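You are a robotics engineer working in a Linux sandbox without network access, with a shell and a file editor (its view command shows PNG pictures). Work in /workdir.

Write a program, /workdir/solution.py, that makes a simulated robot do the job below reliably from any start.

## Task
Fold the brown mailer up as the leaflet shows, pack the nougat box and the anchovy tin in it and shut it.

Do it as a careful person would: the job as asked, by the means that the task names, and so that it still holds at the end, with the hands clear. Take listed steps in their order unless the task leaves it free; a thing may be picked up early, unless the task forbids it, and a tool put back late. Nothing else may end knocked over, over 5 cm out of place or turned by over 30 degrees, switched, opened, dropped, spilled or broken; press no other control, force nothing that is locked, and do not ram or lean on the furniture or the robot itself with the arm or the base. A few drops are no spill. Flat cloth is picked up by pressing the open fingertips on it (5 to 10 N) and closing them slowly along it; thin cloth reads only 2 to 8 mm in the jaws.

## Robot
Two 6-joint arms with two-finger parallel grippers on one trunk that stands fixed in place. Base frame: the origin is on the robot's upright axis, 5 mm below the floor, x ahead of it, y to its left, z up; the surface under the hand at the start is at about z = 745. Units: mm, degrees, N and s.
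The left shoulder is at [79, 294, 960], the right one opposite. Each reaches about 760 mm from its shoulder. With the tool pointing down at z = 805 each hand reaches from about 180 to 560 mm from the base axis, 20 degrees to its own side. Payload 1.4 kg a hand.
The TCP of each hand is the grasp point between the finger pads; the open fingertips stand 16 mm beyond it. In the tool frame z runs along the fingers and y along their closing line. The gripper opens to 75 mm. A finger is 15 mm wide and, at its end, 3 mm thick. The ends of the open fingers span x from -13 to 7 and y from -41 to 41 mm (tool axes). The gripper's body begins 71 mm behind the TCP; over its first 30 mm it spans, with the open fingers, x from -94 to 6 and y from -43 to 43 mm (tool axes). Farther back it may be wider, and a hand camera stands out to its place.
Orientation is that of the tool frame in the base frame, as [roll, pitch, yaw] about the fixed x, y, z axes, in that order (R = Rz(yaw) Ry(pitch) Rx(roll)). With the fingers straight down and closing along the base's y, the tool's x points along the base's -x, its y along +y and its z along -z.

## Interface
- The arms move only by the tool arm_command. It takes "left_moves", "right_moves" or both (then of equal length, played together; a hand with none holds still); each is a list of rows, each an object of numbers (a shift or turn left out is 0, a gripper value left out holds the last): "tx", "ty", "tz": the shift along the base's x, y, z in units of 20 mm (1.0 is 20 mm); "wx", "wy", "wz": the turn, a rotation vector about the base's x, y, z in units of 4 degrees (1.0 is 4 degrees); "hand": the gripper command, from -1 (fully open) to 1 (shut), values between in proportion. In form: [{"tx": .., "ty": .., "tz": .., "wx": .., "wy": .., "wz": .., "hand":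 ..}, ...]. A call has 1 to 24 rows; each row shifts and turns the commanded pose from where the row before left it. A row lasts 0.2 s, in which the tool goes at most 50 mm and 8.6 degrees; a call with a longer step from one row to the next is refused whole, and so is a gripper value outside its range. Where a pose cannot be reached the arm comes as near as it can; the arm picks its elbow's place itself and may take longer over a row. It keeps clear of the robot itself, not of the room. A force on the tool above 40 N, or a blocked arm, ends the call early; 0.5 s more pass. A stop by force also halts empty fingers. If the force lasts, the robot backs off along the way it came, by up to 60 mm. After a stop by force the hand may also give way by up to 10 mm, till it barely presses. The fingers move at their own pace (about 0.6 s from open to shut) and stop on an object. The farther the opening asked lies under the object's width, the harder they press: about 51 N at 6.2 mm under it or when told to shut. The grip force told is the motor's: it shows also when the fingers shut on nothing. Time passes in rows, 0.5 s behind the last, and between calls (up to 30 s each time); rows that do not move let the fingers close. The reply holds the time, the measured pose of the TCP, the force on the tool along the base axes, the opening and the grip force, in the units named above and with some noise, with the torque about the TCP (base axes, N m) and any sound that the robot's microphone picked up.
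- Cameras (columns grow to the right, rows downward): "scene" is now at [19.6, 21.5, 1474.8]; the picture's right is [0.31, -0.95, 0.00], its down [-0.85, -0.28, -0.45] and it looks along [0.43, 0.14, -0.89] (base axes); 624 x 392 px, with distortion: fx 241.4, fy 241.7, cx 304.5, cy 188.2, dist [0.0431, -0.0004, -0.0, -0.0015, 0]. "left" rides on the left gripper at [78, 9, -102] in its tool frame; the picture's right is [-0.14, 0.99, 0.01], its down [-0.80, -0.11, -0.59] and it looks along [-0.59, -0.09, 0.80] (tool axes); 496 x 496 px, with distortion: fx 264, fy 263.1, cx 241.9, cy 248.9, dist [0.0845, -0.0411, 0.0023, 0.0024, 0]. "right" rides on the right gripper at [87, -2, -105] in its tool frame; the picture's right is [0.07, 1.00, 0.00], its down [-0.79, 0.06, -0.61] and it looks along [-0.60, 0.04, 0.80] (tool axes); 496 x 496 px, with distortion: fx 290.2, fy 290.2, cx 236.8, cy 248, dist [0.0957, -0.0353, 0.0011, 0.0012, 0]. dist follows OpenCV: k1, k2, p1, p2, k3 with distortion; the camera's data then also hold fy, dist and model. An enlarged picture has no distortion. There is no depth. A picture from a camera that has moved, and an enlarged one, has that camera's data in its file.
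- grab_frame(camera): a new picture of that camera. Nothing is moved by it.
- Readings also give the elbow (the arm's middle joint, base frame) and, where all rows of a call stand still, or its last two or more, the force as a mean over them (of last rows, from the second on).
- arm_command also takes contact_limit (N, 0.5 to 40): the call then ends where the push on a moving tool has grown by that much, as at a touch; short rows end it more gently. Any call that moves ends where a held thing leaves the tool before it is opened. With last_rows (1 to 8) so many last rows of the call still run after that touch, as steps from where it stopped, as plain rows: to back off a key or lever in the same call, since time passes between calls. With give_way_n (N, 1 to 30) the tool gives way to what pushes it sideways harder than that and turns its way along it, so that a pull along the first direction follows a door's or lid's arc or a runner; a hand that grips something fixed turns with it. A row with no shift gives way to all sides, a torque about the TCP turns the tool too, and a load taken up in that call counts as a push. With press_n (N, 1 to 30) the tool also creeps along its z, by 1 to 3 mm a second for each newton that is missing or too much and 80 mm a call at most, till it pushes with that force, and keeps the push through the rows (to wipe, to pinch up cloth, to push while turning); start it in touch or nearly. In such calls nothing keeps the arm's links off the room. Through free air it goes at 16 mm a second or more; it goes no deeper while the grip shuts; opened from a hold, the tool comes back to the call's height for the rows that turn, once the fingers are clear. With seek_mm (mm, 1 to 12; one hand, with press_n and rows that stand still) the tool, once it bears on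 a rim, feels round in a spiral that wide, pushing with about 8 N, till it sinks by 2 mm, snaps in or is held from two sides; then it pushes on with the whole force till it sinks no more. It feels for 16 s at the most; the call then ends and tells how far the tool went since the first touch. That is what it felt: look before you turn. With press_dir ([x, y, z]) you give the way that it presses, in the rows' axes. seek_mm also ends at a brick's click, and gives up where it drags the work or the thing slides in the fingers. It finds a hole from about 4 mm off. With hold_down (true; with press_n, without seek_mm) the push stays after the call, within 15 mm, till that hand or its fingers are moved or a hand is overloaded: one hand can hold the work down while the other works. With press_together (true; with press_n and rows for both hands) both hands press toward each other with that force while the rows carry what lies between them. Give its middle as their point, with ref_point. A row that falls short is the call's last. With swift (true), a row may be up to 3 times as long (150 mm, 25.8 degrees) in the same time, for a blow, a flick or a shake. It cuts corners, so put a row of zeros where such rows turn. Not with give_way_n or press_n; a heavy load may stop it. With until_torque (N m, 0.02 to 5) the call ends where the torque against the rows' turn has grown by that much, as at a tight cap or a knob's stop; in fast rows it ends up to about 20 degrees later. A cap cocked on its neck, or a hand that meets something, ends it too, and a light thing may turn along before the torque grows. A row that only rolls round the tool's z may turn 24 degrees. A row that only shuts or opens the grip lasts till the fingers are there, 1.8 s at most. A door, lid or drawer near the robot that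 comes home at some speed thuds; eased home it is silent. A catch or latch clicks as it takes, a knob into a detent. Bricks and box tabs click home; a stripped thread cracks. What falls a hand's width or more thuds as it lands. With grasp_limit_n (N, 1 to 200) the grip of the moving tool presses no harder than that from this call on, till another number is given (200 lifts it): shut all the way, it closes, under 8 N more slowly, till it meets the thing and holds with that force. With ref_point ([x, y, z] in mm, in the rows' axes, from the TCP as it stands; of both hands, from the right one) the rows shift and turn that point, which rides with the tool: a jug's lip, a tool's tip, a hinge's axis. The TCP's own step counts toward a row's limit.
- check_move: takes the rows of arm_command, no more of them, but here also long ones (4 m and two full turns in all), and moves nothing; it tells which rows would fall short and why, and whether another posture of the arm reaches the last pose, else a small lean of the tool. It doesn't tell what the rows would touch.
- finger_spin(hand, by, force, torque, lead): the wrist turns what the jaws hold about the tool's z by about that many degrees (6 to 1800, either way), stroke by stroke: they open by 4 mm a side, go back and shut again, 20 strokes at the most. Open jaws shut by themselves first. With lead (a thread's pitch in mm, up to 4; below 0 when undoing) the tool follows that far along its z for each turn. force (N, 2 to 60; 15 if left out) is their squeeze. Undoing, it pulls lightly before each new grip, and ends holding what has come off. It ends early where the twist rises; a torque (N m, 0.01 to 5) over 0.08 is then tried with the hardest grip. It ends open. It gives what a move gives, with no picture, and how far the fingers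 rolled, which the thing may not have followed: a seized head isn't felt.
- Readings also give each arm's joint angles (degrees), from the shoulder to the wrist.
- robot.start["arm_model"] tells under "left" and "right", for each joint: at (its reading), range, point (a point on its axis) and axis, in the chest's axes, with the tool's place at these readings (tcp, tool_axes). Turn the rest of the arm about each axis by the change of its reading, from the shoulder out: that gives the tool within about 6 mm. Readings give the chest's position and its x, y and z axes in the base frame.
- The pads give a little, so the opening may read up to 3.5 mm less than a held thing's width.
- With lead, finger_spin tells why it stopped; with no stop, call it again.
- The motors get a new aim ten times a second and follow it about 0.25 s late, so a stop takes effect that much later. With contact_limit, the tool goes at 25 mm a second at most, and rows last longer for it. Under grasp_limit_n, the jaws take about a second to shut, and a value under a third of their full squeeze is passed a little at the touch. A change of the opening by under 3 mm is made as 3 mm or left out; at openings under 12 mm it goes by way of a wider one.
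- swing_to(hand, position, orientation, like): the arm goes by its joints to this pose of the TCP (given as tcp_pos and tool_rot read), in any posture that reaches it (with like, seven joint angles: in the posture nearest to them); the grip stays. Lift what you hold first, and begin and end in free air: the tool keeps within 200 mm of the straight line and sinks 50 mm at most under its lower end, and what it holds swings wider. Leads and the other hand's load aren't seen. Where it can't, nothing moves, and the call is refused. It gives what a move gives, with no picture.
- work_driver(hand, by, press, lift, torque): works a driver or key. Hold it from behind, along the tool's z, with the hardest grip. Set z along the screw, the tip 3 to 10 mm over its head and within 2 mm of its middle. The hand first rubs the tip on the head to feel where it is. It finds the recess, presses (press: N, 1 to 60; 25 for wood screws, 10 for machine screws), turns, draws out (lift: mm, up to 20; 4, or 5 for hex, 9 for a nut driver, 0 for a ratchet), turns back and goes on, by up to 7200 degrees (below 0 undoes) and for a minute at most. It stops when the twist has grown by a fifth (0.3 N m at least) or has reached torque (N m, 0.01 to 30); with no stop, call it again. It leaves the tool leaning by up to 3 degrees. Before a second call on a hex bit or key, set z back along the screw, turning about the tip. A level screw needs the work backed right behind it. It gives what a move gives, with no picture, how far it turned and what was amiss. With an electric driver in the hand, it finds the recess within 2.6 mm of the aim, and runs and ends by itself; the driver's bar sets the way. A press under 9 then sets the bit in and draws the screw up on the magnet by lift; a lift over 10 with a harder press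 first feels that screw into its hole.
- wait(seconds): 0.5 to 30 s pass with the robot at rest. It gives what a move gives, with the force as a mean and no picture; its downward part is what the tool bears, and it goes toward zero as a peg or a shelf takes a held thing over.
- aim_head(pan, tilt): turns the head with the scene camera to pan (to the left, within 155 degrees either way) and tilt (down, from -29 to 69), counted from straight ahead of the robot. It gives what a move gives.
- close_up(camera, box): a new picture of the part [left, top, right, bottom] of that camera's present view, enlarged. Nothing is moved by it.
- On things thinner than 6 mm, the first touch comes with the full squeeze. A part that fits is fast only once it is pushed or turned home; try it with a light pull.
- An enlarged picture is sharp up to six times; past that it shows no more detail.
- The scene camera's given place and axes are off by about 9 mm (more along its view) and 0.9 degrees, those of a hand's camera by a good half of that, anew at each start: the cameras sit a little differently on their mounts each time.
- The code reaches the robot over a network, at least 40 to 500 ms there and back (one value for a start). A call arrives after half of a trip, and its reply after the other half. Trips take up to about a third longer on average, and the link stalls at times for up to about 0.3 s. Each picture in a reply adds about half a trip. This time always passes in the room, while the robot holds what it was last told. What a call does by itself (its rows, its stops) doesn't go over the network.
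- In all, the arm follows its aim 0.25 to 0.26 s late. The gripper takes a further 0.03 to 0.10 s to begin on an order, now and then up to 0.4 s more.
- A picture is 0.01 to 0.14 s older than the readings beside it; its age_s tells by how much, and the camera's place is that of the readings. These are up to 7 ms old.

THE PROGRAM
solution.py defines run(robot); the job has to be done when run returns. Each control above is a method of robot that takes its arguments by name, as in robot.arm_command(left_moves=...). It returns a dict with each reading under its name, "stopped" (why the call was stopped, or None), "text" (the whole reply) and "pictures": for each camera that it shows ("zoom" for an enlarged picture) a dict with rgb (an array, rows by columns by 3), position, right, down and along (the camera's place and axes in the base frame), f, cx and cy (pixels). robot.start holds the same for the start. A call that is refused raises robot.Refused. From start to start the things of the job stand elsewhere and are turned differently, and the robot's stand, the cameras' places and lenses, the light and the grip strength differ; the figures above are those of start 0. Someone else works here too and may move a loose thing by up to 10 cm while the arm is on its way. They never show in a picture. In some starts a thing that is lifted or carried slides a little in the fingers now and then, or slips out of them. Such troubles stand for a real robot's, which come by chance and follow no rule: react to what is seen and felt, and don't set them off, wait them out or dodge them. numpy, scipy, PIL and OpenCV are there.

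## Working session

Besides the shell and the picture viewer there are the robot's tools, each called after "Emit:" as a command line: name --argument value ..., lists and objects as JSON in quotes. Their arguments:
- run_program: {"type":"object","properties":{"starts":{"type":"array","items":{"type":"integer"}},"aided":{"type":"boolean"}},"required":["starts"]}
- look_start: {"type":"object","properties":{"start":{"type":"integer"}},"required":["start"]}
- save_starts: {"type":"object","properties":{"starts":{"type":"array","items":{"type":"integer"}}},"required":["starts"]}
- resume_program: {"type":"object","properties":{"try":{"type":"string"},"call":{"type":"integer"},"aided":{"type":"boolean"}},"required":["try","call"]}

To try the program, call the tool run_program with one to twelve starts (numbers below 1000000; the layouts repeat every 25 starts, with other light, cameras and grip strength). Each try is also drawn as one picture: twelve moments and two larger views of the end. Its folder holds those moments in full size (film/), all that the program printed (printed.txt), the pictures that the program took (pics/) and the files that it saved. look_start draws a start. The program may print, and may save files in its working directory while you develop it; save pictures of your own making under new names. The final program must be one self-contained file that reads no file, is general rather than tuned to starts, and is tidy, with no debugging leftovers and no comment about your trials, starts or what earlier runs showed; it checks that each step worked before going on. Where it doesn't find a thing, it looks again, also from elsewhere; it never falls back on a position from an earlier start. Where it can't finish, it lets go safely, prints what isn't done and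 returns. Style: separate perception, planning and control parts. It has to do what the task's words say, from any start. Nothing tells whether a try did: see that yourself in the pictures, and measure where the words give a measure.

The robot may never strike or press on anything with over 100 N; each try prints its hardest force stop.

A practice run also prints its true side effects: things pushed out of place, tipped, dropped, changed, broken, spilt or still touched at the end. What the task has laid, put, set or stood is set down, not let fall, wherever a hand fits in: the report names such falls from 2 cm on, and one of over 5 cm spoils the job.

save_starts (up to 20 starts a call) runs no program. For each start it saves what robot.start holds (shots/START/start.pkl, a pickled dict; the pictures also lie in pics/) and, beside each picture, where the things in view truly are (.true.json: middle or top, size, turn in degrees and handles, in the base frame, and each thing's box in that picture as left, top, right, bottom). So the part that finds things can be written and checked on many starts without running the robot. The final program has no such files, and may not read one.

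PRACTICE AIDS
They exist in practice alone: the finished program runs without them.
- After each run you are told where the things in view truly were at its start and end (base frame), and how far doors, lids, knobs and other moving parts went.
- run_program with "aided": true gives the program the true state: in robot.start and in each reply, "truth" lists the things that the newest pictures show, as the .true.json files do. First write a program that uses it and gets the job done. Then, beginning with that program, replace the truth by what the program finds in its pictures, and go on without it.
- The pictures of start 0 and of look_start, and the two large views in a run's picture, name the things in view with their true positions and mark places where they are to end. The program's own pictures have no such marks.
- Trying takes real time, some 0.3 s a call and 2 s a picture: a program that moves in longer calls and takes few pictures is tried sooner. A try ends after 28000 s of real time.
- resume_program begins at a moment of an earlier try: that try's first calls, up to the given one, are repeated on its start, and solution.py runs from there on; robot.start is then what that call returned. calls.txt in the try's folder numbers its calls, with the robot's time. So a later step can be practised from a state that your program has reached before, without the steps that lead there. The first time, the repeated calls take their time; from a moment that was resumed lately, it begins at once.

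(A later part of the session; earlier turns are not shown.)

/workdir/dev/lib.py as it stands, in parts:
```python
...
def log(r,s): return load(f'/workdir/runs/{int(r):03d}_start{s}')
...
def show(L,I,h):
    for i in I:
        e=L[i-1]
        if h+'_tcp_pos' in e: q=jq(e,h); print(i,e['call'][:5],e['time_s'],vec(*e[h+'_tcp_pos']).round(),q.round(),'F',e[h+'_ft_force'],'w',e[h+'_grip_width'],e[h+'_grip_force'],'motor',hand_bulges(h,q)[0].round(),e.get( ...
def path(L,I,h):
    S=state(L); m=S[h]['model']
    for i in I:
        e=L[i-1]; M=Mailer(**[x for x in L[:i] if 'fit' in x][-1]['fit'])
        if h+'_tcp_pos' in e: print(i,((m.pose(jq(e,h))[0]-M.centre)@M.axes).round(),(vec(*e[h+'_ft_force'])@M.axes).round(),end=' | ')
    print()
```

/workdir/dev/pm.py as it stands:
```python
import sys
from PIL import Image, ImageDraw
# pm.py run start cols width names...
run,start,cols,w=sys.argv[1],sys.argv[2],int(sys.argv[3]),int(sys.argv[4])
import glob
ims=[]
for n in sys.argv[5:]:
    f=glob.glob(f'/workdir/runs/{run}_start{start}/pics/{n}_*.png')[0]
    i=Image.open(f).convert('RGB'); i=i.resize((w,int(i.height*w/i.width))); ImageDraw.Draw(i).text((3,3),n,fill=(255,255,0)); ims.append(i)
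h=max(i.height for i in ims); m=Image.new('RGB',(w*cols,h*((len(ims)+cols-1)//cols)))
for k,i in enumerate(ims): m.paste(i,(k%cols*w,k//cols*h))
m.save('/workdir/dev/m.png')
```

```bash
cd /workdir; cat dev/o.sh dev/s.sh; dev/o.sh 087 | cut -c1-200; dev/s.sh 087 5022 8 12 | cut -c1-170
```

```text
#!/bin/bash
# dev/o.sh run : short digest
for d in /workdir/runs/$1_*; do echo "## ${d##*start} $(grep -c LOOK $d/out.txt) looks; $(grep '^==' $d/out.txt | awk '{printf "%s:%s ", $2, $(NF-1)}')"; grep -E '^(EXC|DONE|TROUBLE|NOTE)' $d/out.txt | grep -v 'heard: click' | cut -c1-170 | head -${2:-8}; done
#!/bin/bash
# dev/s.sh run start firststep laststep [regex]
sed -n "/^== $3 /,/^== $(($4+1)) /p" /workdir/runs/$1_start$2/out.txt | grep -E "${5:-.}" | cut -c1-${W:-170} | head -${N:-60}
## 2000 25 looks; 0:t0 1:t147 2:t264 3:t336 4:t460 5:t613 6:t843 7:t988 8:t1154 9:t1239 10:t1306 11:t1374 12:t1434 
NOTE 316 ['the right forearm leant on something, up to 5 N'] ['raise_back_wall', 'push_back_wall']
NOTE 317 ['the right forearm leant on something, up to 4 N'] ['raise_back_wall', 'lift_off']
NOTE 502 ['stopped in row 1 (right hand): the held thing left the tool'] ['operation', 'roll_side']
NOTE 575 ['stopped in row 1 (left hand): the held thing left the tool'] ['operation', 'roll_side']
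NOTE 576 ['stopped in row 1 (left hand): the held thing left the tool'] ['operation', 'roll_side']
DONE
## 2305 30 looks; 0:t0 1:t120 2:t226 3:t349 4:t461 5:t601 6:t798 7:t973 8:t1176 9:t1255 10:t1316 11:t1372 12:t1429 
NOTE 564 ['stopped in row 1 (right hand): the held thing left the tool'] ['operation', 'roll_side']
NOTE 565 ['stopped in row 1 (right hand): the held thing left the tool'] ['operation', 'roll_side']
TROUBLE the left inner wall does not go down
DONE
## 4204 30 looks; 0:t0 1:t123 2:t222 3:t354 4:t466 5:t600 6:t794 7:t1011 8:t1139 9:t1218 10:t1280 11:t1341 12:t1393 
NOTE 519 ['stopped in row 11 (left hand): the force on the tool passed its limit at 40 N '] ['hold_side', 'clamp']
TROUBLE a move was cut short: stopped in row 11 (left hand): the force on the tool passed its limi
NOTE 585 ['stopped in row 1 (right hand): the held thing left the tool'] ['operation', 'roll_side']
NOTE 588 ['stopped in row 1 (right hand): the held thing left the tool'] ['operation', 'roll_side']
NOTE 652 ['stopped in row 1 (left hand): the held thing left the tool'] ['operation', 'roll_side']
NOTE 656 ['stopped in row 1 (left hand): the held thing left the tool'] ['roll_side', 'squeeze_side']
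NOTE 657 ['stopped in row 2 (left hand): the held thing left the tool'] ['roll_side', 'squeeze_side']
DONE
## 4713 29 looks; 0:t0 1:t145 2:t264 3:t421 4:t545 5:t698 6:t925 7:t1100 8:t1256 9:t1342 10:t1409 11:t1475 12:t1538 
NOTE 565 ['stopped in row 1 (right hand): the held thing left the tool'] ['operation', 'roll_side']
NOTE 566 ['stopped in row 1 (right hand): the held thing left the tool'] ['operation', 'roll_side']
DONE
## 4919 29 looks; 0:t0 1:t132 2:t248 3:t342 4:t458 5:t600 6:t859 7:t1063 8:t1193 9:t1276 10:t1341 11:t1406 12:t1466 
NOTE 541 ['stopped in row 11 (left hand): the force on the tool passed its limit at 40 N '] ['hold_side', 'clamp']
TROUBLE a move was cut short: stopped in row 11 (left hand): the force on the tool passed its limi
DONE
## 5022 37 looks; 0:t0 1:t133 2:t250 3:t338 4:t522 5:t684 6:t894 7:t1296 8:t1513 9:t1595 10:t1660 11:t1718 12:t1782 
TROUBLE the right inner wall does not go down
TROUBLE the right inner wall does not go down
TROUBLE the right inner wall does not go down
NOTE 686 ['stopped in row 1 (right hand): the held thing left the tool'] ['operation', 'roll_side']
NOTE 688 ['stopped in row 1 (right hand): the held thing left the tool'] ['operation', 'roll_side']
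TROUBLE the left inner wall does not go down
NOTE 794 ['stopped in row 1 (left hand): the held thing left the tool'] ['operation', 'roll_side']
EXC Trouble('it did not take') ['shut:2077', 'achieve:1800']
== 8 fold the lid's wings #815 t1513 cpu37
. w65 #821 t1533 l e[0 -5 5] F[-1 -1 0] w0.0 | 421 17 -92 tilt1 bw=90 llw=64
. wend #824 t1541 l e[-5 2 -6] F[1 -1 -2] w0.0 | 421 17 -92 llw=167 l=-51
LOOK #828 t1552 q0.95 425 16 -93 (+4 -0 -3 -1) llw=99
. w65 #834 t1573 r e[2 8 7] F[0 1 0] w0.2 | 422 19 -92 tilt1 fw=90 rlw=67
. wend #837 t1581 r e[-4 -1 -6] F[1 1 -2] w0.2 | 422 19 -92 rlw=166
LOOK #841 t1593 q0.95 426 18 -92 (+4 -1 -3 -0) rlw=98
== 9 fold the tuck flap #842 t1595 cpu38
LOOK #848 t1618 q0.94 415 10 -0 (+2 -1 -3 -0) fw=89 bw=92(89) t=-2
. tucked #856 t1644 l e[1 3 7] F[0 0 0] w2.4 | 413 11 0 llw=98 lwt=93 l=-99 rlw=97 t=116
LOOK #862 t1657 q0.89 415 10 -0 (+2 -1 -3 -0) bw=90 l=-58 t=67
== 10 pack the nougat box #863 t1660 cpu40
SAW #867 nou [517.8 -377.9 734.5] 60 -> ([-5.2, -10.7], 0) c0.74 true ([518.0, -379.0, 746.0], -120.0, 0) right p15 [60. -0.] w12
. picked #869 t1677 r e[0 -1 0] F[0 0 0] w49.2 | 413 11 0 t=68
. carried #873 t1687 r e[-5 1 -6] F[0 0 0] w49.2 | 413 11 0 l=-60
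. placed #885 t1699 r e[0 1 6] F[1 -1 -1] w49.2 | 413 11 0
SAW #889 nou [414.9 10.2 737.5] -0 -> ([8.0, 2.0], 0) c0.77 true ([421.0, 13.0, 749.0], 180.0, 0)
LOOK #891 t1716 q0.90 415 11 -0 (+2 -0 -3 -0)
== 11 pack the anchovy tin #892 t1718 cpu42
SAW #896 anc [517.5 465. 734.5] 90 -> ([-3.0, 6.0], 0) c0.61 true ([514.0, 469.0, 748.0], -90.0, 0) left p15 [90. -0.] w12
. picked #898 t1735 l e[0 2 1] F[0 0 0] w49.0 | 413 11 0
. carried #903 t1751 l e[-2 1 0] F[0 0 0] w49.0 | 413 11 0
. placed #915 t1764 l e[1 -1 4] F[1 0 -2] w48.8 | 413 11 0
SAW #919 anc [415. 10.6 754.5] -0 -> ([0.0, 0.5], -1) c0.77 true ([413.0, 12.0, 768.0], 180.0, 0)
LOOK #921 t1780 q0.89 415 10 -0 (+2 -1 -3 -0)
== 12 shut the lid #922 t1782 cpu43
. lid138 #929 t1806 l e[0 -4 6] F[0 -1 -1] w0.0 | 413 9 0 l=44
. tuck112 #935 t1815 r e[0 -1 -1] F[0 2 -1] w0.8 | 415 12 0 l=47 t=109
. both159 #944 t1824 r e[0 -1 -2] F[0 2 1] w0.8 | 414 14 0 l=70 t=105
. both159 #945 t1824 l e[1 0 1] F[0 -1 -4] w0.0
. home170 #947 t1830 l e[0 1 3] F[0 -1 -3] w0.0 | 414 14 0 l=79 t=99
. home180 #949 t1834 l e[1 2 12] F[0 0 -4] w0.0 | 414 14 0
. home180 #951 t1836 l e[0 3 11] F[0 0 -7] w0.0 | 414 14 0
. home180 #953 t1839 l e[-1 3 10] F[0 0 -10] w0.0 | 414 14 0
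LOOK #956 t1848 q0.92 418 10 -0 (+2 -1 -3 -0) bw=92 l=79 t=99
. lid138 #959 t1861 l e[-5 0 -2] F[0 -1 -1] w0.0 | 416 11 0
. tuck112 #965 t1872 r e[-3 3 -1] F[0 2 -1] w0.8 | 416 11 0
. both159 #974 t1880 r e[-3 8 14] F[0 2 -7] w0.2 | 416 11 0
. both159 #975 t1880 l e[-4 0 -1] F[0 -1 -1] w0.0
. home170 #977 t1887 l e[-7 5 -2] F[0 -1 -3] w0.0 | 415 -9 5
. home180 #979 t1890 l e[-5 3 8] F[0 0 -4] w0.0 | 417 -13 5
. home180 #981 t1893 l e[-5 3 7] F[0 0 -7] w0.0 | 417 -13 5
. home180 #983 t1896 l e[-6 4 6] F[0 0 -10] w0.0 | 417 -13 5
LOOK #986 t1905 q0.87 421 -17 4 (+1 -1 -3 -1) bw=90 t=92(99) llw=91(98)
. lid138 #990 t1917 l e[-3 -1 1] F[0 -1 -1] w0.0 | 420 -16 5
. tuck112 #996 t1928 r e[-5 4 -2] F[0 1 -1] w0.8 | 420 -16 5
. both159 #1005 t1936 r e[-3 8 13] F[0 2 -6] w0.0 | 420 -16 5
. both159 #1006 t1936 l e[-1 -2 0] F[0 -1 -1] w0.0
. home170 #1008 t1943 l e[-5 4 -2] F[0 -1 -3] w0.0 | 419 -38 11
. home180 #1010 t1946 l e[-2 2 8] F[0 0 -4] w0.0 | 421 -41 10
. home180 #1012 t1949 l e[-3 3 7] F[0 0 -7] w0.0 | 421 -41 10
. home180 #1014 t1952 l e[-4 3 6] F[0 0 -10] w0.0 | 421 -41 10
LOOK #1017 t1961 q0.87 423 -43 10 (+2 -2 -3 +0) fw=91(90) t=88(99) llw=87(98)
EXC Trouble('it did not take') ['shut:2077', 'achieve:1800']
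```

```bash
cd /workdir && python3 dev/pm.py 087 5022 3 500 867 869 885 889 953 944; grep -h "SAW.* p[0-9]" runs/08[137]*/out.txt | grep nou | cut -c1-130; grep -n "def find_packet" -B2 -A60 src/b_perception.py
```

```text
SAW #97 nou [332.5 -421.2 736.9] 109 -> ([0.0, -6.0], 0) c0.70 true ([328.0, -423.0, 747.0], 108.0, 0) right p15 [289 300] w12
SAW #615 nou [337.8 -486.6 736.9] 120 -> ([2.2, -11.4], 0) c0.66 true ([332.0, -489.0, 747.0], 120.0, 0) right p15 [300. -0.] w12
SAW #600 nou [561.8 -382.7 738.2] 76 -> ([0.7, -6.1], 0) c0.80 true ([548.0, -389.0, 749.0], -104.0, 0) right p15 [76. -1.] w12
SAW #97 nou [474.7 336.2 740.3] 153 -> ([1.6, 2.9], 0) c0.78 true ([466.0, 341.0, 751.0], -27.0, 0) left p15 [333 330] w13
SAW #573 nou [574.2 375.8 740.3] 150 -> ([4.8, 1.8], 0) c0.73 true ([567.0, 381.0, 751.0], -30.0, 0) left p15 [330. -0.] w13
SAW #98 nou [536.6 505.1 743.7] 23 -> ([-0.1, 4.3], 1) c0.80 true ([536.0, 508.0, 754.0], 24.0, 0) left p15 [23 0] w13
SAW #592 nou [530.5 513. 743.7] 0 -> ([0.5, 3.0], -1) c0.82 true ([529.0, 516.0, 754.0], 0.0, 0) left p15 [0. -1.] w13
SAW #97 nou [306.7 414.7 731.3] 17 -> ([-1.1, 3.6], 0) c0.84 true ([301.0, 420.0, 739.0], -162.0, 0) left p0 [17 0] w11
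SAW #591 nou [308. 537.5 731.3] 0 -> ([0.0, 6.0], 0) c0.80 true ([301.0, 545.0, 739.0], -179.0, 0) left p15 [0. 0.] w13
SAW #97 nou [371.7 -309.4 734.1] 32 -> ([-4.3, -3.4], 0) c0.79 true ([374.0, -313.0, 744.0], -148.0, 0) right p15 [32 0] w13
SAW #618 nou [370.5 -412. 734.1] 0 -> ([-5.5, -4.0], 0) c0.73 true ([373.0, -417.0, 744.0], 180.0, 0) right p15 [0. -0.] w13
SAW #97 nou [371.8 -391.5 744.4] 134 -> ([-1.1, -2.6], 1) c0.76 true ([373.0, -394.0, 753.0], 135.0, 0) right p15 [314 330] w13
SAW #601 nou [371.4 -457.2 744.4] 150 -> ([-3.0, -3.0], 0) c0.81 true ([373.0, -461.0, 753.0], 150.0, 0) right p15 [330. -1.] w13
SAW #98 nou [549.4 358.4 733.7] 30 -> ([0.2, 1.0], 0) c0.72 true ([554.0, 356.0, 742.0], 30.0, 0) left p15 [30 30] w13
SAW #563 nou [592.1 421.5 733.7] 30 -> ([1.7, 4.0], 0) c0.70 true ([597.0, 420.0, 742.0], 30.0, 0) left p15 [30. -1.] w13
SAW #97 nou [402.5 456.3 732.4] 29 -> ([-2.9, 3.3], 0) c0.83 true ([393.0, 462.0, 741.0], 31.0, 0) left p15 [29 0] w13
SAW #691 nou [417.5 511.5 732.4] 0 -> ([-3.5, 3.5], 0) c0.78 true ([407.0, 517.0, 741.0], 1.0, 0) left p15 [0. -1.] w13
SAW #97 nou [294.2 -338.5 734.5] 99 -> ([-1.2, -6.0], 1) c0.68 true ([298.0, -346.0, 743.0], 99.0, 0) right p15 [279 270] w12
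SAW #685 nou [293. -422.5 734.5] 89 -> ([-3.5, -10.5], 0) c0.77 true ([296.0, -431.0, 743.0], 89.0, 0) right p15 [269. -0.] w12
SAW #98 nou [431.9 293. 734.8] 94 -> ([-1.4, 2.0], 0) c0.75 true ([436.0, 301.0, 743.0], -85.0, 0) left p15 [274 300] w12
SAW #97 nou [435.4 -299.6 734.5] 63 -> ([-2.5, -5.1], 0) c0.74 true ([436.0, -301.0, 746.0], -117.0, 0) right p15 [63 60] w12
SAW #97 nou [332.2 461.4 746. ] 45 -> ([-2.3, 3.7], 0) c0.81 true ([330.0, 462.0, 754.0], 44.0, 0) left p15 [45 0] w13
SAW #649 nou [342.5 510.5 746. ] 0 -> ([-3.0, 4.5], 0) c0.80 true ([342.0, 511.0, 754.0], -1.0, 0) left p15 [0. 0.] w13
SAW #99 nou [596.3 159.6 746.6] 126 -> ([-3.7, 3.1], -1) c0.78 true ([595.0, 168.0, 755.0], 126.0, 0) left p29 [306 330] w11
SAW #743 nou [653.5 348.2 746.6] 150 -> ([-4.5, 3.2], 0) c0.79 true ([651.0, 357.0, 755.0], 150.0, 0) left p29 [330. -1.] w7
SAW #97 nou [402.5 456.3 732.2] 29 -> ([-3.4, 3.0], 0) c0.82 true ([393.0, 462.0, 741.0], 31.0, 0) left p15 [29 0] w13
SAW #728 nou [416.5 510.5 732.2] 0 -> ([-3.5, 3.0], 0) c0.79 true ([406.0, 516.0, 741.0], 1.0, 0) left p15 [0. -0.] w13
SAW #97 nou [294.2 -338.5 734.8] 100 -> ([-1.5, -6.0], 0) c0.68 true ([298.0, -346.0, 743.0], 99.0, 0) right p15 [280 270] w12
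SAW #711 nou [293. -421.5 734.8] 90 -> ([-2.5, -10.5], 0) c0.72 true ([296.0, -430.0, 743.0], 89.0, 0) right p15 [270. -1.] w12
SAW #98 nou [432.1 292.6 735. ] 94 -> ([-1.5, 3.0], 0) c0.74 true ([436.0, 301.0, 743.0], -85.0, 0) left p29 [274 90] w11
SAW #713 nou [586.5 419. 735. ] 90 -> ([7.0, 8.0], 0) c0.75 true ([589.0, 429.0, 743.0], 91.0, 0) left p22 [90. -0.] w11
SAW #97 nou [436. -299.9 734.5] 63 -> ([-3.1, -4.4], 0) c0.75 true ([436.0, -301.0, 746.0], -117.0, 0) right p15 [63 60] w12
SAW #867 nou [517.8 -377.9 734.5] 60 -> ([-5.2, -10.7], 0) c0.74 true ([518.0, -379.0, 746.0], -120.0, 0) right p15 [60. -0.] w12
115-
116-
117:def find_packet(view, name, around, extent, cell, where=lambda points: True):
118-    """Looks for a packet that stands at the height of a point and within some extent round it."""
119-    ware = WARES[name]
120-    grid = Grid(around + ware.size[2] * Z, extent, cell)
121-    allowed = view.shows(view.project(grid.points), 10) & where(grid.points)
122-    image = np.log(grid.picture(view) + 8) @ np.float32(ware.hue)
123-    image = np.tanh(np.maximum(image - np.median(image[allowed]) - 0.05, 0) / 0.4)
124-    yaw = match_shape(grid, image, ware.marks, 5, range(0, 180, 4), allowed)[2]
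125-    contrast, top, yaw = match_shape(grid, image, ware.marks, 5, range(yaw - 3, yaw + 4), allowed)
126-    find_packet.contrast = contrast
127-    if contrast < 0.5 / cell:
128-        return None
129-    for _ in range(2):
130-        top, yaw = fit_label(view, ware, top, yaw)
131-    return Packet(name, top - ware.size[2] * Z, yaw)
132-
133-
134-def packet_candidates(view, name, table):
135-    """The few places on the table that look most like a packet."""
136-    def where(points):
137-        return np.all([table.support(points) > -10] + [np.linalg.norm(points - other.foot, axis=-1) > 90 for other in found], axis=0)
138-
139-    found = []
140-    while len(found) < 3 and (packet := find_packet(view, name, table.grid.centre, (700, 1400), 2.5, where)):
141-        found.append(packet)
142-        yield packet
143-
144-
145-def fit_label(view, ware, top, yaw):
146-    """Shifts and turns a packet a little, till its own sides and its label's lie on edges in the picture."""
147-    patch, shifts = Grid(np.zeros(3), (190, 100), 0.5), np.arange(-20, 20.1, 0.5)
148-    scales = 1 + ware.variation * np.linspace(-1, 1, 25)[:, None]
149-
150-    def fit(turn):
151-        R = rot(turn * Z)
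152-        colour = blur(np.log(sample(view.rgb, view.project(top + patch.points @ R.T)) + 25), 1.2)
153-        strength, shift = 0, np.zeros(3)
154-        for axis in (0, 1):
155-            steps = np.tanh(np.linalg.norm(np.gradient(colour, axis=1 - axis), axis=2) / 0.3)
156-            within = abs(patch.points[..., 1 - axis]) < ware.label[1 - axis] / 2
157-            profile = (steps * within).sum(axis=axis) / within.sum(axis=axis)
158-            places = np.unique(patch.points[..., axis])
159-            sides = np.outer((-0.5, 0.5), (ware.label[axis], ware.size[axis])).reshape(4, 1, 1) * scales
160-            nearest = sides * unit((top - view.p)[:2]).dot(R[:2, axis]) < -0.5 * abs(sides)
161-            weights = np.where(nearest, 0.4, 1)  # the near end may be hidden
162-            fits = (weights * np.log(np.interp(shifts + sides, places, profile) + 0.05)).sum(axis=0).max(axis=0)
163-            strength, shift[axis] = strength + fits.max(), shifts[fits.argmax()]
164-        return strength, top + R @ shift, turn
165-
166-    return max(map(fit, yaw + np.arange(-2, 3)), key=lambda result: result[0])[1:]
167-
168-
169-class Table:
170-    """The speckled top: how far it reaches, and what stands on it or beside it."""
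171-
172-    def __init__(self, views, mailer):
173-        self.height = mailer.centre[2] - CARD / 2
174-        self.grid = grid = Grid(vec(470, 0, self.height), (780, 1400), 5)
175-        speckle, brown = np.zeros((2, *grid.points.shape[:2]), np.float32)
176-        for view in views:
177-            light = view.rgb.mean(axis=2)Traceback (most recent call last):
  File "/workdir/dev/pm.py", line 8, in <module>
    f=glob.glob(f'/workdir/runs/{run}_start{start}/pics/{n}_*.png')[0]
      ~~~~~~~~~~~~~~~~~~~~~~~~~~~~~~~~~~~~~~~~~~~~~~~~~~~~~~~~~~~~~^^^
IndexError: list index out of range
```

View /workdir/dev/m.png

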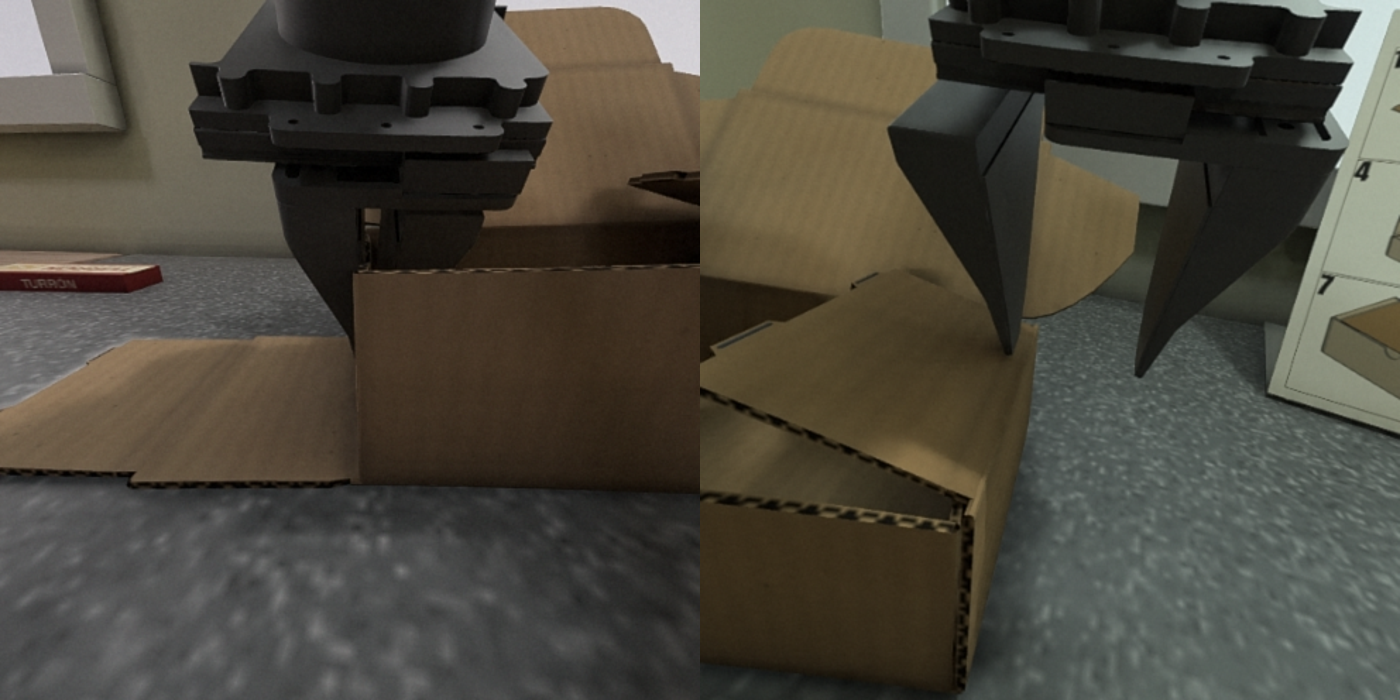

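```bash
cd /workdir && ls runs/087_start5022/pics | grep png | tail -42 | tr '\n' ' '; python3 dev/pm.py 087 5022 3 460 867 869 885 889 953 944
```

```text
792_right.png 795_zoom.png 798_right.png 801_left.png 802_right.png 815_left.png 821_left.png 828_zoom.png 831_right.png 834_left.png 835_right.png 848_left.png 854_left.png 860_left.png 862_left.png 865_left.png 868_left.png 873_left.png 878_zoom.png 886_left.png 889_left.png 893_zoom.png 899_right.png 902_right.png 906_zoom.png 914_zoom.png 922_left.png 923_right.png 928_zoom.png 933_right.png 935_right.png 939_right.png 952_right.png 956_zoom.png 958_zoom.png 963_left.png 965_left.png 970_left.png 982_left.png 986_zoom.png 988_zoom.png 997_left.png Traceback (most recent call last):
  File "/workdir/dev/pm.py", line 8, in <module>
    f=glob.glob(f'/workdir/runs/{run}_start{start}/pics/{n}_*.png')[0]
      ~~~~~~~~~~~~~~~~~~~~~~~~~~~~~~~~~~~~~~~~~~~~~~~~~~~~~~~~~~~~~^^^
IndexError: list index out of range
```

```bash
cd /workdir && cat dev/v.py dev/pm.py dev/mont.py
```

```text
# python3 dev/v.py run starts regex cols scale
exec(open('/workdir/dev/lib.py').read()); import re
ims=[];lab=[]
for s in sys.argv[2].split(','):
    for e in log(sys.argv[1],s):
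        if 'pic' in e and re.search(sys.argv[3],f"{e['step']}:"+e['pic']['tag']):
            im=e['pic']['rgb']
            if 'fit' in e and len(sys.argv)>6: M=Mailer(**e['fit']); im=draw(CardPicture(View.of(e['pic']).remounted(e['mount']),M),M)
            ims.append(im if e['pic']['cam']=='scene' else im[::-1,::-1][108:]); lab.append(s+' '+e['pic']['tag'])
mont(ims,int(sys.argv[4]),labels=lab,scale=float(sys.argv[5]))
import sys
from PIL import Image, ImageDraw
# pm.py run start cols width names...
run,start,cols,w=sys.argv[1],sys.argv[2],int(sys.argv[3]),int(sys.argv[4])
import glob
ims=[]
for n in sys.argv[5:]:
    f=glob.glob(f'/workdir/runs/{run}_start{start}/pics/{n}_*.png')[0]
    i=Image.open(f).convert('RGB'); i=i.resize((w,int(i.height*w/i.width))); ImageDraw.Draw(i).text((3,3),n,fill=(255,255,0)); ims.append(i)
h=max(i.height for i in ims); m=Image.new('RGB',(w*cols,h*((len(ims)+cols-1)//cols)))
for k,i in enumerate(ims): m.paste(i,(k%cols*w,k//cols*h))
m.save('/workdir/dev/m.png')
import sys,pickle,glob,numpy as np,cv2
from PIL import Image
def lastrun(k=-1): return sorted(glob.glob('/workdir/runs/*'),key=lambda s:int(s.split('/')[-1].split('_')[0]))[k]
def mont(ims,cols=3,out='/workdir/dev/m.png',labels=None,scale=1):
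    h=max(i.shape[0] for i in ims); w=max(i.shape[1] for i in ims); rows=-(-len(ims)//cols)
    M=np.zeros((rows*h,cols*w,3),np.uint8)
    for k,i in enumerate(ims):
        y,x=k//cols*h,k%cols*w; M[y:y+i.shape[0],x:x+i.shape[1]]=i[...,:3]
        if labels: cv2.putText(M,str(labels[k]),(x+4,y+int(16/scale)),0,0.55/scale,(255,255,0),max(1,int(round(1/scale))),cv2.LINE_AA)
    if scale!=1: M=cv2.resize(M,None,fx=scale,fy=scale,interpolation=cv2.INTER_AREA if scale<1 else cv2.INTER_CUBIC)
    Image.fromarray(M).save(out)
if __name__=='__main__':
    import re
    L=pickle.load(open(lastrun()+'/log.pkl','rb'))
    pat=sys.argv[1]; cols=int(sys.argv[2]) if len(sys.argv)>2 else 3; sc=float(sys.argv[3]) if len(sys.argv)>3 else 1
    P=[e['pic'] for e in L if 'pic' in e and e['pic']['tag'] and re.search(pat,e['pic']['tag'])]
    mont([p['rgb'] for p in P],cols,labels=[p['tag'] for p in P],scale=sc)
```

```bash
cd /workdir && python3 dev/v.py 087 5022 '^1[02]:(867|869|885|889|953|944)' 3 0.85; dev/s.sh 087 5022 6 7 | cut -c1-150
```

```text
== 6 roll in the right side #522 t894 cpu25
. upright #527 t913 l e[-3 -2 -3] F[0 0 -10] w2.2 | 421 22 -88 bw=88 lbe=89 rbe=86
LOOK #530 t921 q0.97 424 21 -88 (+3 -1 -3 -0) bw=90 t=-12
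. clamped #533 t933 l e[-3 0 2] F[0 0 -14] w2.4 | 422 21 -88
. lifted #535 t938 r e[-6 1 -4] F[0 0 0] w0.0 | 429 19 -82 tilt5 bw=83 lbe=84 lfe=83
. under #538 t944 r e[2 -5 -6] F[0 0 0] w0.0 | 435 32 -83 bw=89 lbe=87 lfe=86 riw=3 row=5 rwt=4
. raised #543 t956 r e[4 -1 -1] F[0 0 0] w0.0 | 435 31 -83 riw=1 row=44 rwt=1
LOOK #547 t965 q0.97 439 23 -83 (+2 -1 -3 +0) row=42
LOOK #554 t986 q0.97 412 22 -89 (+2 -1 -3 +0) bw=88
. clamped #557 t997 l e[-2 -1 2] F[0 0 -14] w2.2 | 412 22 -88 bw=87
. outer #560 t1007 r e[-4 1 -2] F[0 1 0] w0.0 | 412 22 -88 rbe=89 riw=-1 row=89 rwt=-1
. over #573 t1022 r e[8 -21 18] F[-5 6 0] w45.4 | 416 35 -87 lbe=89 lfe=89 rbe=109 rfe=109 riw=9 row=91 rwt=16
. down #579 t1027 r e[5 -26 42] F[-5 6 -9] w44.8 | 416 35 -87 rbe=112 rfe=112
TROUBLE the right inner wall does not go down
LOOK #586 t1049 q0.97 419 33 -87 (+3 -1 -3 -0) row=49 rwt=6
. clamped #589 t1062 l e[-4 -1 2] F[0 0 -14] w2.2 | 417 33 -87 rbe=86 rfe=91 row=51
. outer #592 t1071 r e[-3 2 -2] F[0 1 0] w0.0 | 417 33 -87 rbe=89 riw=1 row=88 rwt=6
. over #605 t1086 r e[7 -20 18] F[-6 6 0] w44.6 | 421 46 -86 rbe=112 rfe=105 riw=7 row=91 rwt=17
. down #611 t1091 r e[5 -26 41] F[-5 6 -9] w44.0 | 421 46 -86
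TROUBLE the right inner wall does not go down
LOOK #618 t1112 q0.97 423 44 -86 (+2 -1 -3 -0) fw=85
LOOK #626 t1135 q0.97 412 21 -89 (+2 -1 -3 -0)
. clamped #629 t1146 l e[-2 -1 2] F[0 0 -14] w2.2 | 412 21 -88 fw=86 rbe=86 rfe=91 row=50
. outer #632 t1155 r e[-4 3 -1] F[0 1 0] w0.0 | 412 21 -88 rbe=89 riw=1 row=89 rwt=7
. over #645 t1170 r e[6 -19 18] F[-5 6 0] w43.8 | 415 35 -88 rbe=116 rfe=104 riw=7 row=91 rwt=17
. down #651 t1176 r e[5 -28 33] F[-4 6 -9] w44.0 | 415 35 -88 rbe=120 riw=10
TROUBLE the right inner wall does not go down
LOOK #658 t1197 q0.97 418 31 -88 (+2 -1 -3 -0)
. clamped #661 t1211 l e[-3 0 2] F[0 0 -14] w2.4 | 416 32 -88 lbe=87 lfe=87 rbe=86 rfe=91 row=50
. outer #664 t1220 r e[-4 3 -1] F[0 1 0] w0.0 | 417 32 -88 rbe=90 riw=1 row=90 rwt=8
. over #677 t1236 r e[1 1 1] F[0 -1 -3] w45.2 | 419 32 -87 rfe=94 riw=19 rwt=98
. down #683 t1241 r e[-2 1 -4] F[0 -1 -2] w45.2 | 419 32 -87 riw=46
NOTE 686 ['stopped in row 1 (right hand): the held thing left the tool'] ['operation', 'roll_side']
NOTE 688 ['stopped in row 1 (right hand): the held thing left the tool'] ['operation', 'roll_side']
. shut #690 t1250 r e[2 2 1] F[0 1 1] w14.8 | 420 33 -87 tilt1 rfe=89 riw=101 rwt=72
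. squeezed 49.6 #692 t1255 r e[1 -1 -1] F[0 1 1] w8.4 | 420 32 -87 riw=107
NOTE 694 ['heard: click, click'] ['roll_side', 'squeeze_side']
. seat 9.0 #695 t1261 r e[-2 -2 -2] F[0 0 -15] w9.2 | 420 32 -87 fw=88 riw=100 rwt=81
. free #698 t1266 r e[4 4 3] F[0 0 0] w30.0 | 420 32 -87
. top [0.0, 0.8, 23.4] #704 t1284 r e[-7 -3 -10] F[0 0 -23] w0.0 | 420 34 -87 riw=86 rwt=95
LOOK #709 t1292 q0.96 423 32 -87 (+3 -2 -3 -0) fw=87 bw=89 rbe=92(90) row=91 rwt=92(95) riw=88(86)
== 7 roll in the left side #710 t1296 cpu32
LOOK #716 t1315 q0.95 413 21 -89 (+4 -1 -3 -0)
. clamped #719 t1327 r e[-7 1 0] F[0 0 -14] w9.6 | 410 22 -89
. lifted #721 t1332 l e[-4 -1 -1] F[0 0 0] w0.0 | 410 22 -89 tilt1
. under #724 t1338 l e[-1 0 -1] F[0 0 0] w0.0 | 412 19 -89 liw=4 low=8 lwt=4
. raised #729 t1350 l e[4 1 0] F[0 0 0] w0.0 | 412 19 -89 liw=1 low=46 lwt=1
LOOK #733 t1358 q0.96 417 24 -89 (+3 -1 -3 -0) low=42(45)
. clamped #736 t1370 r e[-6 1 -1] F[0 0 -14] w9.0 | 414 25 -89 riw=88 rwt=93
. outer #739 t1379 l e[-2 -1 0] F[0 -1 0] w0.0 | 414 25 -89 lbe=89 lfe=89 low=85
. over #752 t1394 l e[6 19 20] F[-5 -6 0] w44.0 | 419 11 -91 lbe=108 lfe=107 liw=9 low=91 lwt=16
. down #758 t1400 l e[4 27 34] F[-4 -6 -9] w43.2 | 419 11 -91 lbe=110 lfe=110 liw=10 lwt=19
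TROUBLE the left inner wall does not go down
LOOK #765 t1421 q0.95 421 11 -92 (+3 -1 -3 -1) low=47
. clamped #768 t1434 r e[-7 0 -1] F[0 0 -14] w9.0 | 418 12 -91 lbe=86 lfe=86 low=50 riw=89 rwt=91
. outer #771 t1443 l e[-3 -2 -1] F[0 -1 0] w0.0 | 418 12 -91 lbe=89 lfe=89 liw=1 low=86 lwt=7
. over #784 t1458 l e[0 -4 1] F[0 0 -3] w45.6 | 419 11 -92 liw=20 low=90 lwt=100
. down #790 t1464 l e[-2 -1 -2] F[0 0 -3] w45.6 | 419 11 -92 liw=48
NOTE 794 ['stopped in row 1 (left hand): the held thing left the tool'] ['operation', 'roll_side']
. shut #796 t1470 l e[0 -2 -1] F[0 0 1] w14.2 | 419 11 -92 liw=103 lwt=71
```

View /workdir/dev/m.png

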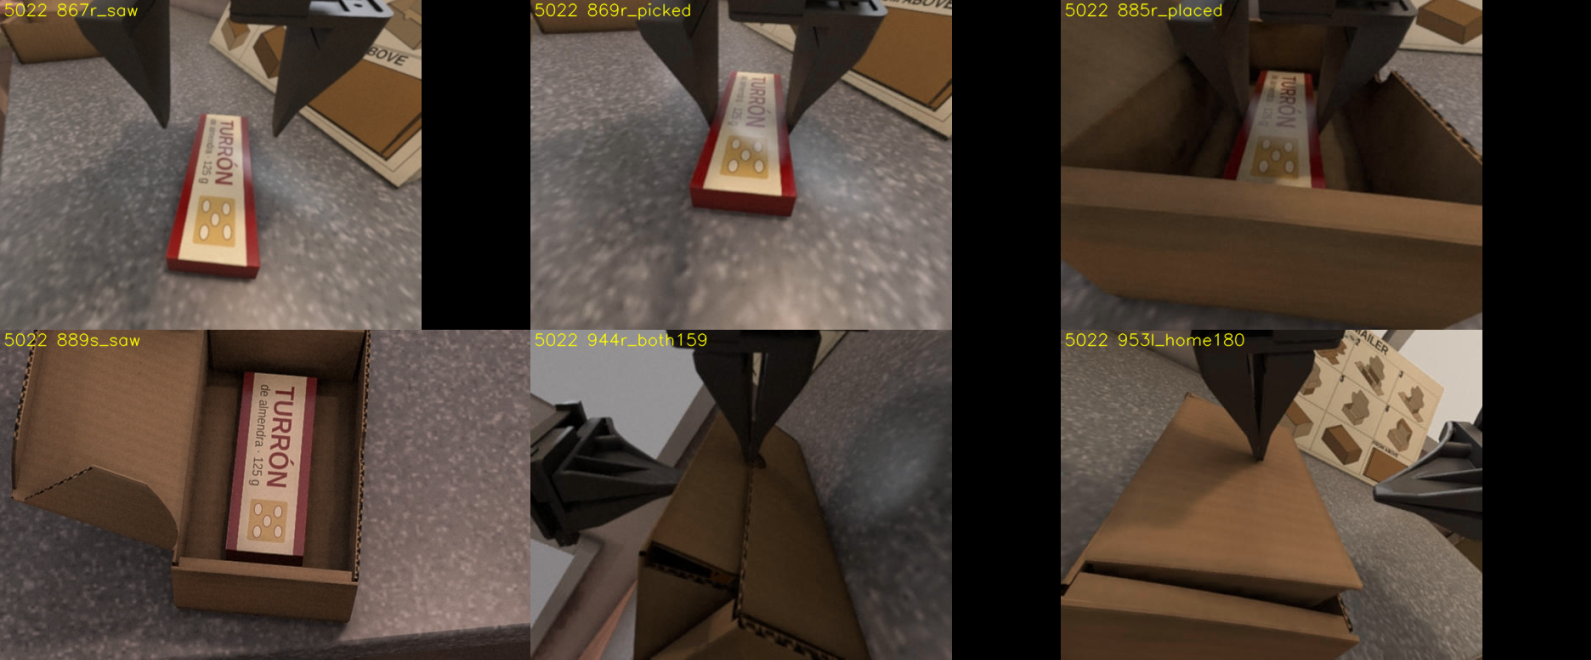

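```bash
cd /workdir && cat dev/tip.py; python3 dev/v.py 087 5022 '^[67]:(560|561|573|677|752|784)' 3 0.85
```

```text
import sys; sys.path.insert(0,'/workdir/dev')
from lib import *
for d in sorted(sum((glob.glob(f'/workdir/runs/{r}*') for r in sys.argv[1:]),[])):
    L=pickle.load(open(d+'/log.pkl','rb')); S=state(L); seen=set()
    for i,e in enumerate(L):
        if 'pic' in e and e['pic']['tag'].endswith('_over') and e['step'] not in seen:
            seen.add(e['step']); h='right' if e['step']==6 else 'left'; F=[x for x in L[:i] if 'fit' in x]
            if not F: continue
            M=Mailer(**F[-1]['fit']); c0=truth(F[-1:])['brown mailer']['centre']; c1=truth(L[:i+1])['brown mailer']['centre']; s=''
            j=max(k for k in range(i) if 'pic' in L[k])
            for x in L[j+3:i]:
                p,R=S[h]['model'].pose(jq(x,h)); t=(p-SIDE[h]*R[:,1]*x[h+'_grip_width']/2-M.centre)@M.axes; s+=f' {abs(t[0]):.0f},{t[2]:.0f}'
            print(d[14:17],d[23:],h[0],f'box{-SIDE[h]*(c1[1]-c0[1]):+.0f}',s)
```

View /workdir/dev/m.png

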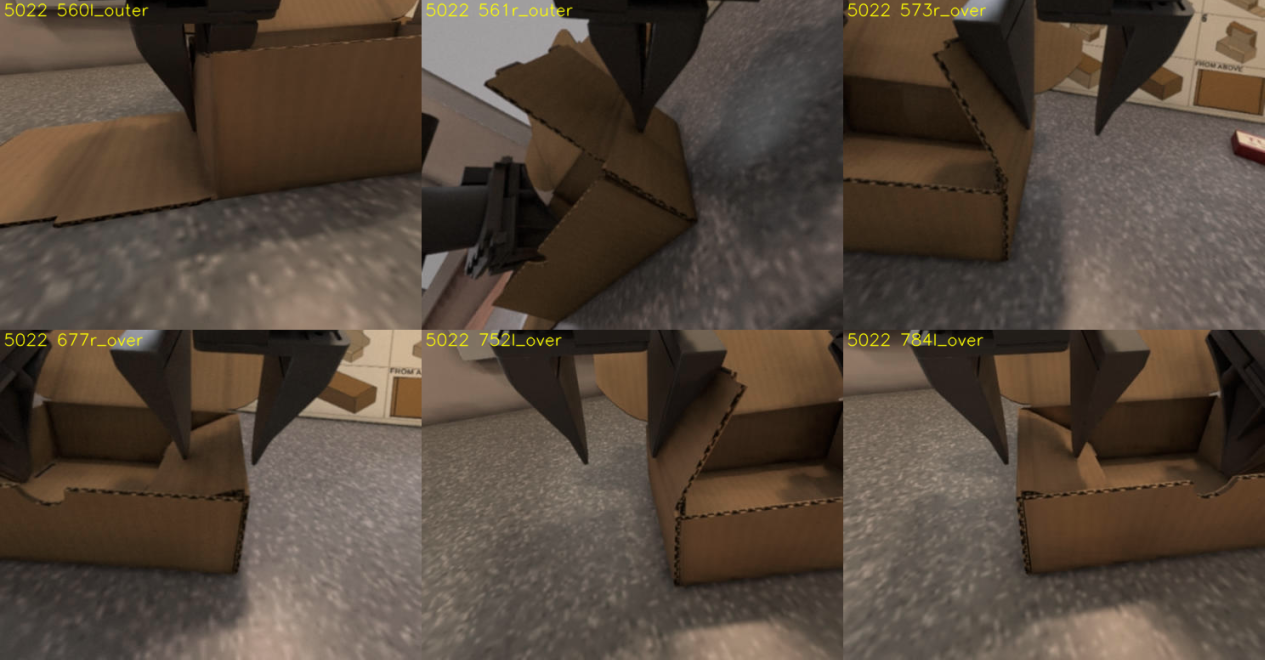

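```bash
cd /workdir && N=9 dev/s.sh 087 4204 6 6 | cut -c1-150;  N=9 dev/s.sh 087 4919 6 6 | cut -c1-150; python3 - <<'E'
import sys; sys.path.insert(0,'/workdir/dev')
from lib import *
for s,I in ((4204,range(516,523)),(4919,range(538,545))):
    L=log(87,s); show(L,I,'left'); path(L,I,'left')
    e=L[I[3]-1]; print([(round(r['tz']*20,1),round(37.5*(1-r['hand']))) for r in e['kw']['left_moves']])
for s in (4204,4919,4713,5022,2305,2000):
    L=log(87,s)
    for i,e in enumerate(L):
        if 'pic' in e and e['pic']['tag'].endswith('clamped'):
            h=e['pic']['cam']; print(s,h[0],e['state'][h+'_ft_force'],e['state'][h+'_grip_width'],end=' ; ')
    print()
E
```

```text
== 6 roll in the right side #509 t794 cpu23
. upright #514 t812 l e[-4 -4 -3] F[0 0 -10] w2.2 | 405 45 -88 bw=89 lbe=88 rbe=85
LOOK #517 t820 q0.96 407 40 -89 (+2 -5 -0 -1) bw=89
NOTE 519 ['stopped in row 11 (left hand): the force on the tool passed its limit at 40 N '] ['hold_side', 'clamp']
TROUBLE a move was cut short: stopped in row 11 (left hand): the force on the tool passed its limi
LOOK #524 t840 q0.97 407 39 -89 (+1 -5 -0 -2)
LOOK #533 t863 q0.97 397 49 -90 (+1 -6 -0 -1) fw=87
. clamped #536 t875 l e[-6 -1 0] F[0 0 -14] w2.2 | 397 54 -88 fw=86 lfe=88
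. lifted #538 t879 r e[-4 0 -2] F[0 0 0] w0.0 | 406 50 -83 tilt5 bw=83 lbe=84 lfe=82
== 6 roll in the right side #507 t859 cpu24
. upright #512 t878 l e[-4 1 -2] F[0 0 -10] w2.3 | 412 33 -87 tilt1 bw=88 lbe=88 rbe=86
LOOK #515 t886 q0.99 405 26 -88 (-7 -7 +0 -1) bw=89 t=-13
. clamped #518 t897 l e[-7 2 -2] F[0 0 -14] w2.3 | 414 34 -87
. lifted #520 t903 r e[-1 1 0] F[0 0 0] w0.0 | 421 32 -82 tilt6 bw=83 lbe=84 lfe=83
. under #523 t908 r e[2 -4 -3] F[0 0 0] w0.0 | 425 41 -82 bw=89 lbe=87 lfe=86 riw=4 row=6 rwt=4
. raised #528 t921 r e[4 1 1] F[0 0 0] w0.0 | 425 41 -82 riw=1 row=43 rwt=1
LOOK #532 t929 q0.98 419 29 -83 (-8 -7 +0 -1) row=42
LOOK #539 t950 q0.98 396 21 -89 (-8 -6 +0 -1) fw=87 bw=88
516 arm_c 819.5 [283. 352. 965.] [ 11.  -0. 108.  72.   0. -10.] F [-0.2, -0.2, -1.8] w 30.0 0.0 motor [ 399.  366. 1132.] 
518 arm_c 826.3 [404. 132. 754.] [-29.  31. 125.  -2.  15.  27.] F [0.1, -0.5, 1.4] w 27.6 0.1 motor [419.  98. 953.] 
519 arm_c 829.3 [404. 133. 752.] [-29.  32. 125.  -2.  15.  27.] F [-1.5, 0.3, 5.7] w 7.2 2.3 motor [419.  98. 951.] 
520 arm_c 833.0 [371. 130. 814.] [-33.  16. 129.   9.  16.  30.] F [3.2, -1.5, -1.5] w 20.8 0.0 motor [ 383.   93. 1012.] 
521 arm_c 836.5 [282. 353. 965.] [ 11.   0. 108.  72.   1. -10.] F [0.4, -1.4, -2.7] w 20.8 0.0 motor [ 400.  366. 1131.] 
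522 swing 837.4 [288. 352. 958.] [ 11.   1. 109.  70.   0. -11.] F [0.3, -0.3, 1.6] w 20.8 0.0 motor [ 404.  365. 1125.] 
516 [-306. -114.  216.] [ 0. -0. -2.] | 518 [-88.   9.   7.] [1. 0. 1.] | 519 [-89.   9.   6.] [-0. -1.  6.] | 520 [-87. -25.  67.] [ 2.  3. -2.] | 521 [-312. -113.  216.] [ 1.  0. -3.] | 522 [-312. -107.  209.] [0. 0. 2.] | 
[(0.0, 18), (-4.0, 18), (-4.0, 18), (-9.7, 18), (-8.9, 18), (-8.1, 18), (-7.3, 18), (0.0, 14), (0.0, 11), (0.0, 7), (0.0, 4), (0.0, 0), (0.0, 0), (0.0, 0), (0.0, 0), (0.0, 0)]
538 arm_c 950.3 [294. 359. 967.] [ 13.  -0. 107.  70.  -1. -11.] F [3.6, 0.7, 1.0] w 40.3 0.1 motor [ 401.  378. 1140.] 
540 arm_c 957.4 [402. 111. 766.] [-32.  29. 126.  -4.  15.  31.] F [1.0, -0.3, 1.0] w 27.4 0.1 motor [406.  84. 967.] 
541 arm_c 961.0 [400. 112. 760.] [-32.  30. 126.  -4.  15.  31.] F [-2.7, 0.1, 5.3] w 4.2 6.4 motor [406.  83. 960.] 
542 arm_c 964.5 [367. 107. 820.] [-36.  15. 129.   7.  16.  35.] F [2.9, -1.4, -2.3] w 17.9 0.0 motor [ 370.   77. 1019.] 
543 arm_c 968.4 [291. 357. 963.] [ 12.  -1. 109.  69.  -1. -10.] F [-0.6, -0.8, -2.4] w 17.9 0.1 motor [ 400.  375. 1135.] 
544 swing 969.4 [292. 351. 956.] [ 11.   1. 109.  69.  -1. -10.] F [-0.2, -0.3, 1.1] w 17.9 0.1 motor [ 405.  367. 1126.] 
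538 [-338.  -86.  216.] [-0.  4.  1.] | 540 [-93.   9.  12.] [0. 1. 1.] | 541 [-94.   8.   5.] [-0. -3.  5.] | 542 [-91. -25.  65.] [ 1.  3. -2.] | 543 [-331. -105.  211.] [ 1. -1. -2.] | 544 [-326. -104.  205.] [ 0. -0.  1.] | 
[(0.0, 18), (-4.0, 18), (-4.0, 18), (-10.9, 18), (-9.9, 18), (-9.0, 18), (-8.0, 18), (0.0, 14), (0.0, 11), (0.0, 7), (0.0, 4), (0.0, 0), (0.0, 0), (0.0, 0), (0.0, 0), (0.0, 0)]
4204 l [-2.4, 0.6, 18.4] 2.2 ; 4204 l [-4.4, 0.8, 19.8] 2.2 ; 4204 r [-2.7, -2.3, 20.3] 9.4 ; 4204 r [-2.5, -2.1, 20.1] 9.6 ; 
4919 l [-1.6, 0.2, 19.6] 2.3 ; 4919 l [-1.7, 0.1, 16.6] 2.3 ; 4919 r [-2.1, -0.8, 19.3] 9.5 ; 4919 r [-1.9, -1.9, 18.1] 9.5 ; 
4713 l [-3.2, 0.3, 18.3] 2.3 ; 4713 l [-1.9, 0.1, 17.2] 2.3 ; 4713 r [-2.3, -1.8, 20.3] 9.5 ; 4713 r [-1.0, -0.9, 18.8] 9.0 ; 
5022 l [-3.2, 0.1, 20.9] 2.4 ; 5022 l [-2.9, 1.6, 21.6] 2.2 ; 5022 l [-4.8, -0.5, 22.8] 2.2 ; 5022 l [-4.5, 0.3, 24.6] 2.2 ; 5022 l [-3.7, 1.5, 21.9] 2.4 ; 5022 r [-3.3, -1.9, 20.0] 9.6 ; 5022 r [-1.2, -0.7, 19.7] 9.0 ; 5022 r [-1.1, -1.1, 20.4] 9.0 ; 
2305 l [-2.5, 1.0, 15.7] 2.4 ; 2305 l [-2.3, 1.5, 18.1] 2.4 ; 2305 r [-1.5, -0.9, 18.1] 9.4 ; 2305 r [-2.2, 0.2, 18.1] 8.6 ; 2305 r [-1.3, -1.2, 18.1] 9.1 ; 
2000 l [-2.1, 1.6, 20.4] 2.3 ; 2000 l [-1.5, 0.9, 18.9] 2.3 ; 2000 r [-1.7, -1.6, 19.8] 8.8 ; 2000 r [-1.6, -0.5, 18.1] 8.6 ; 
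```

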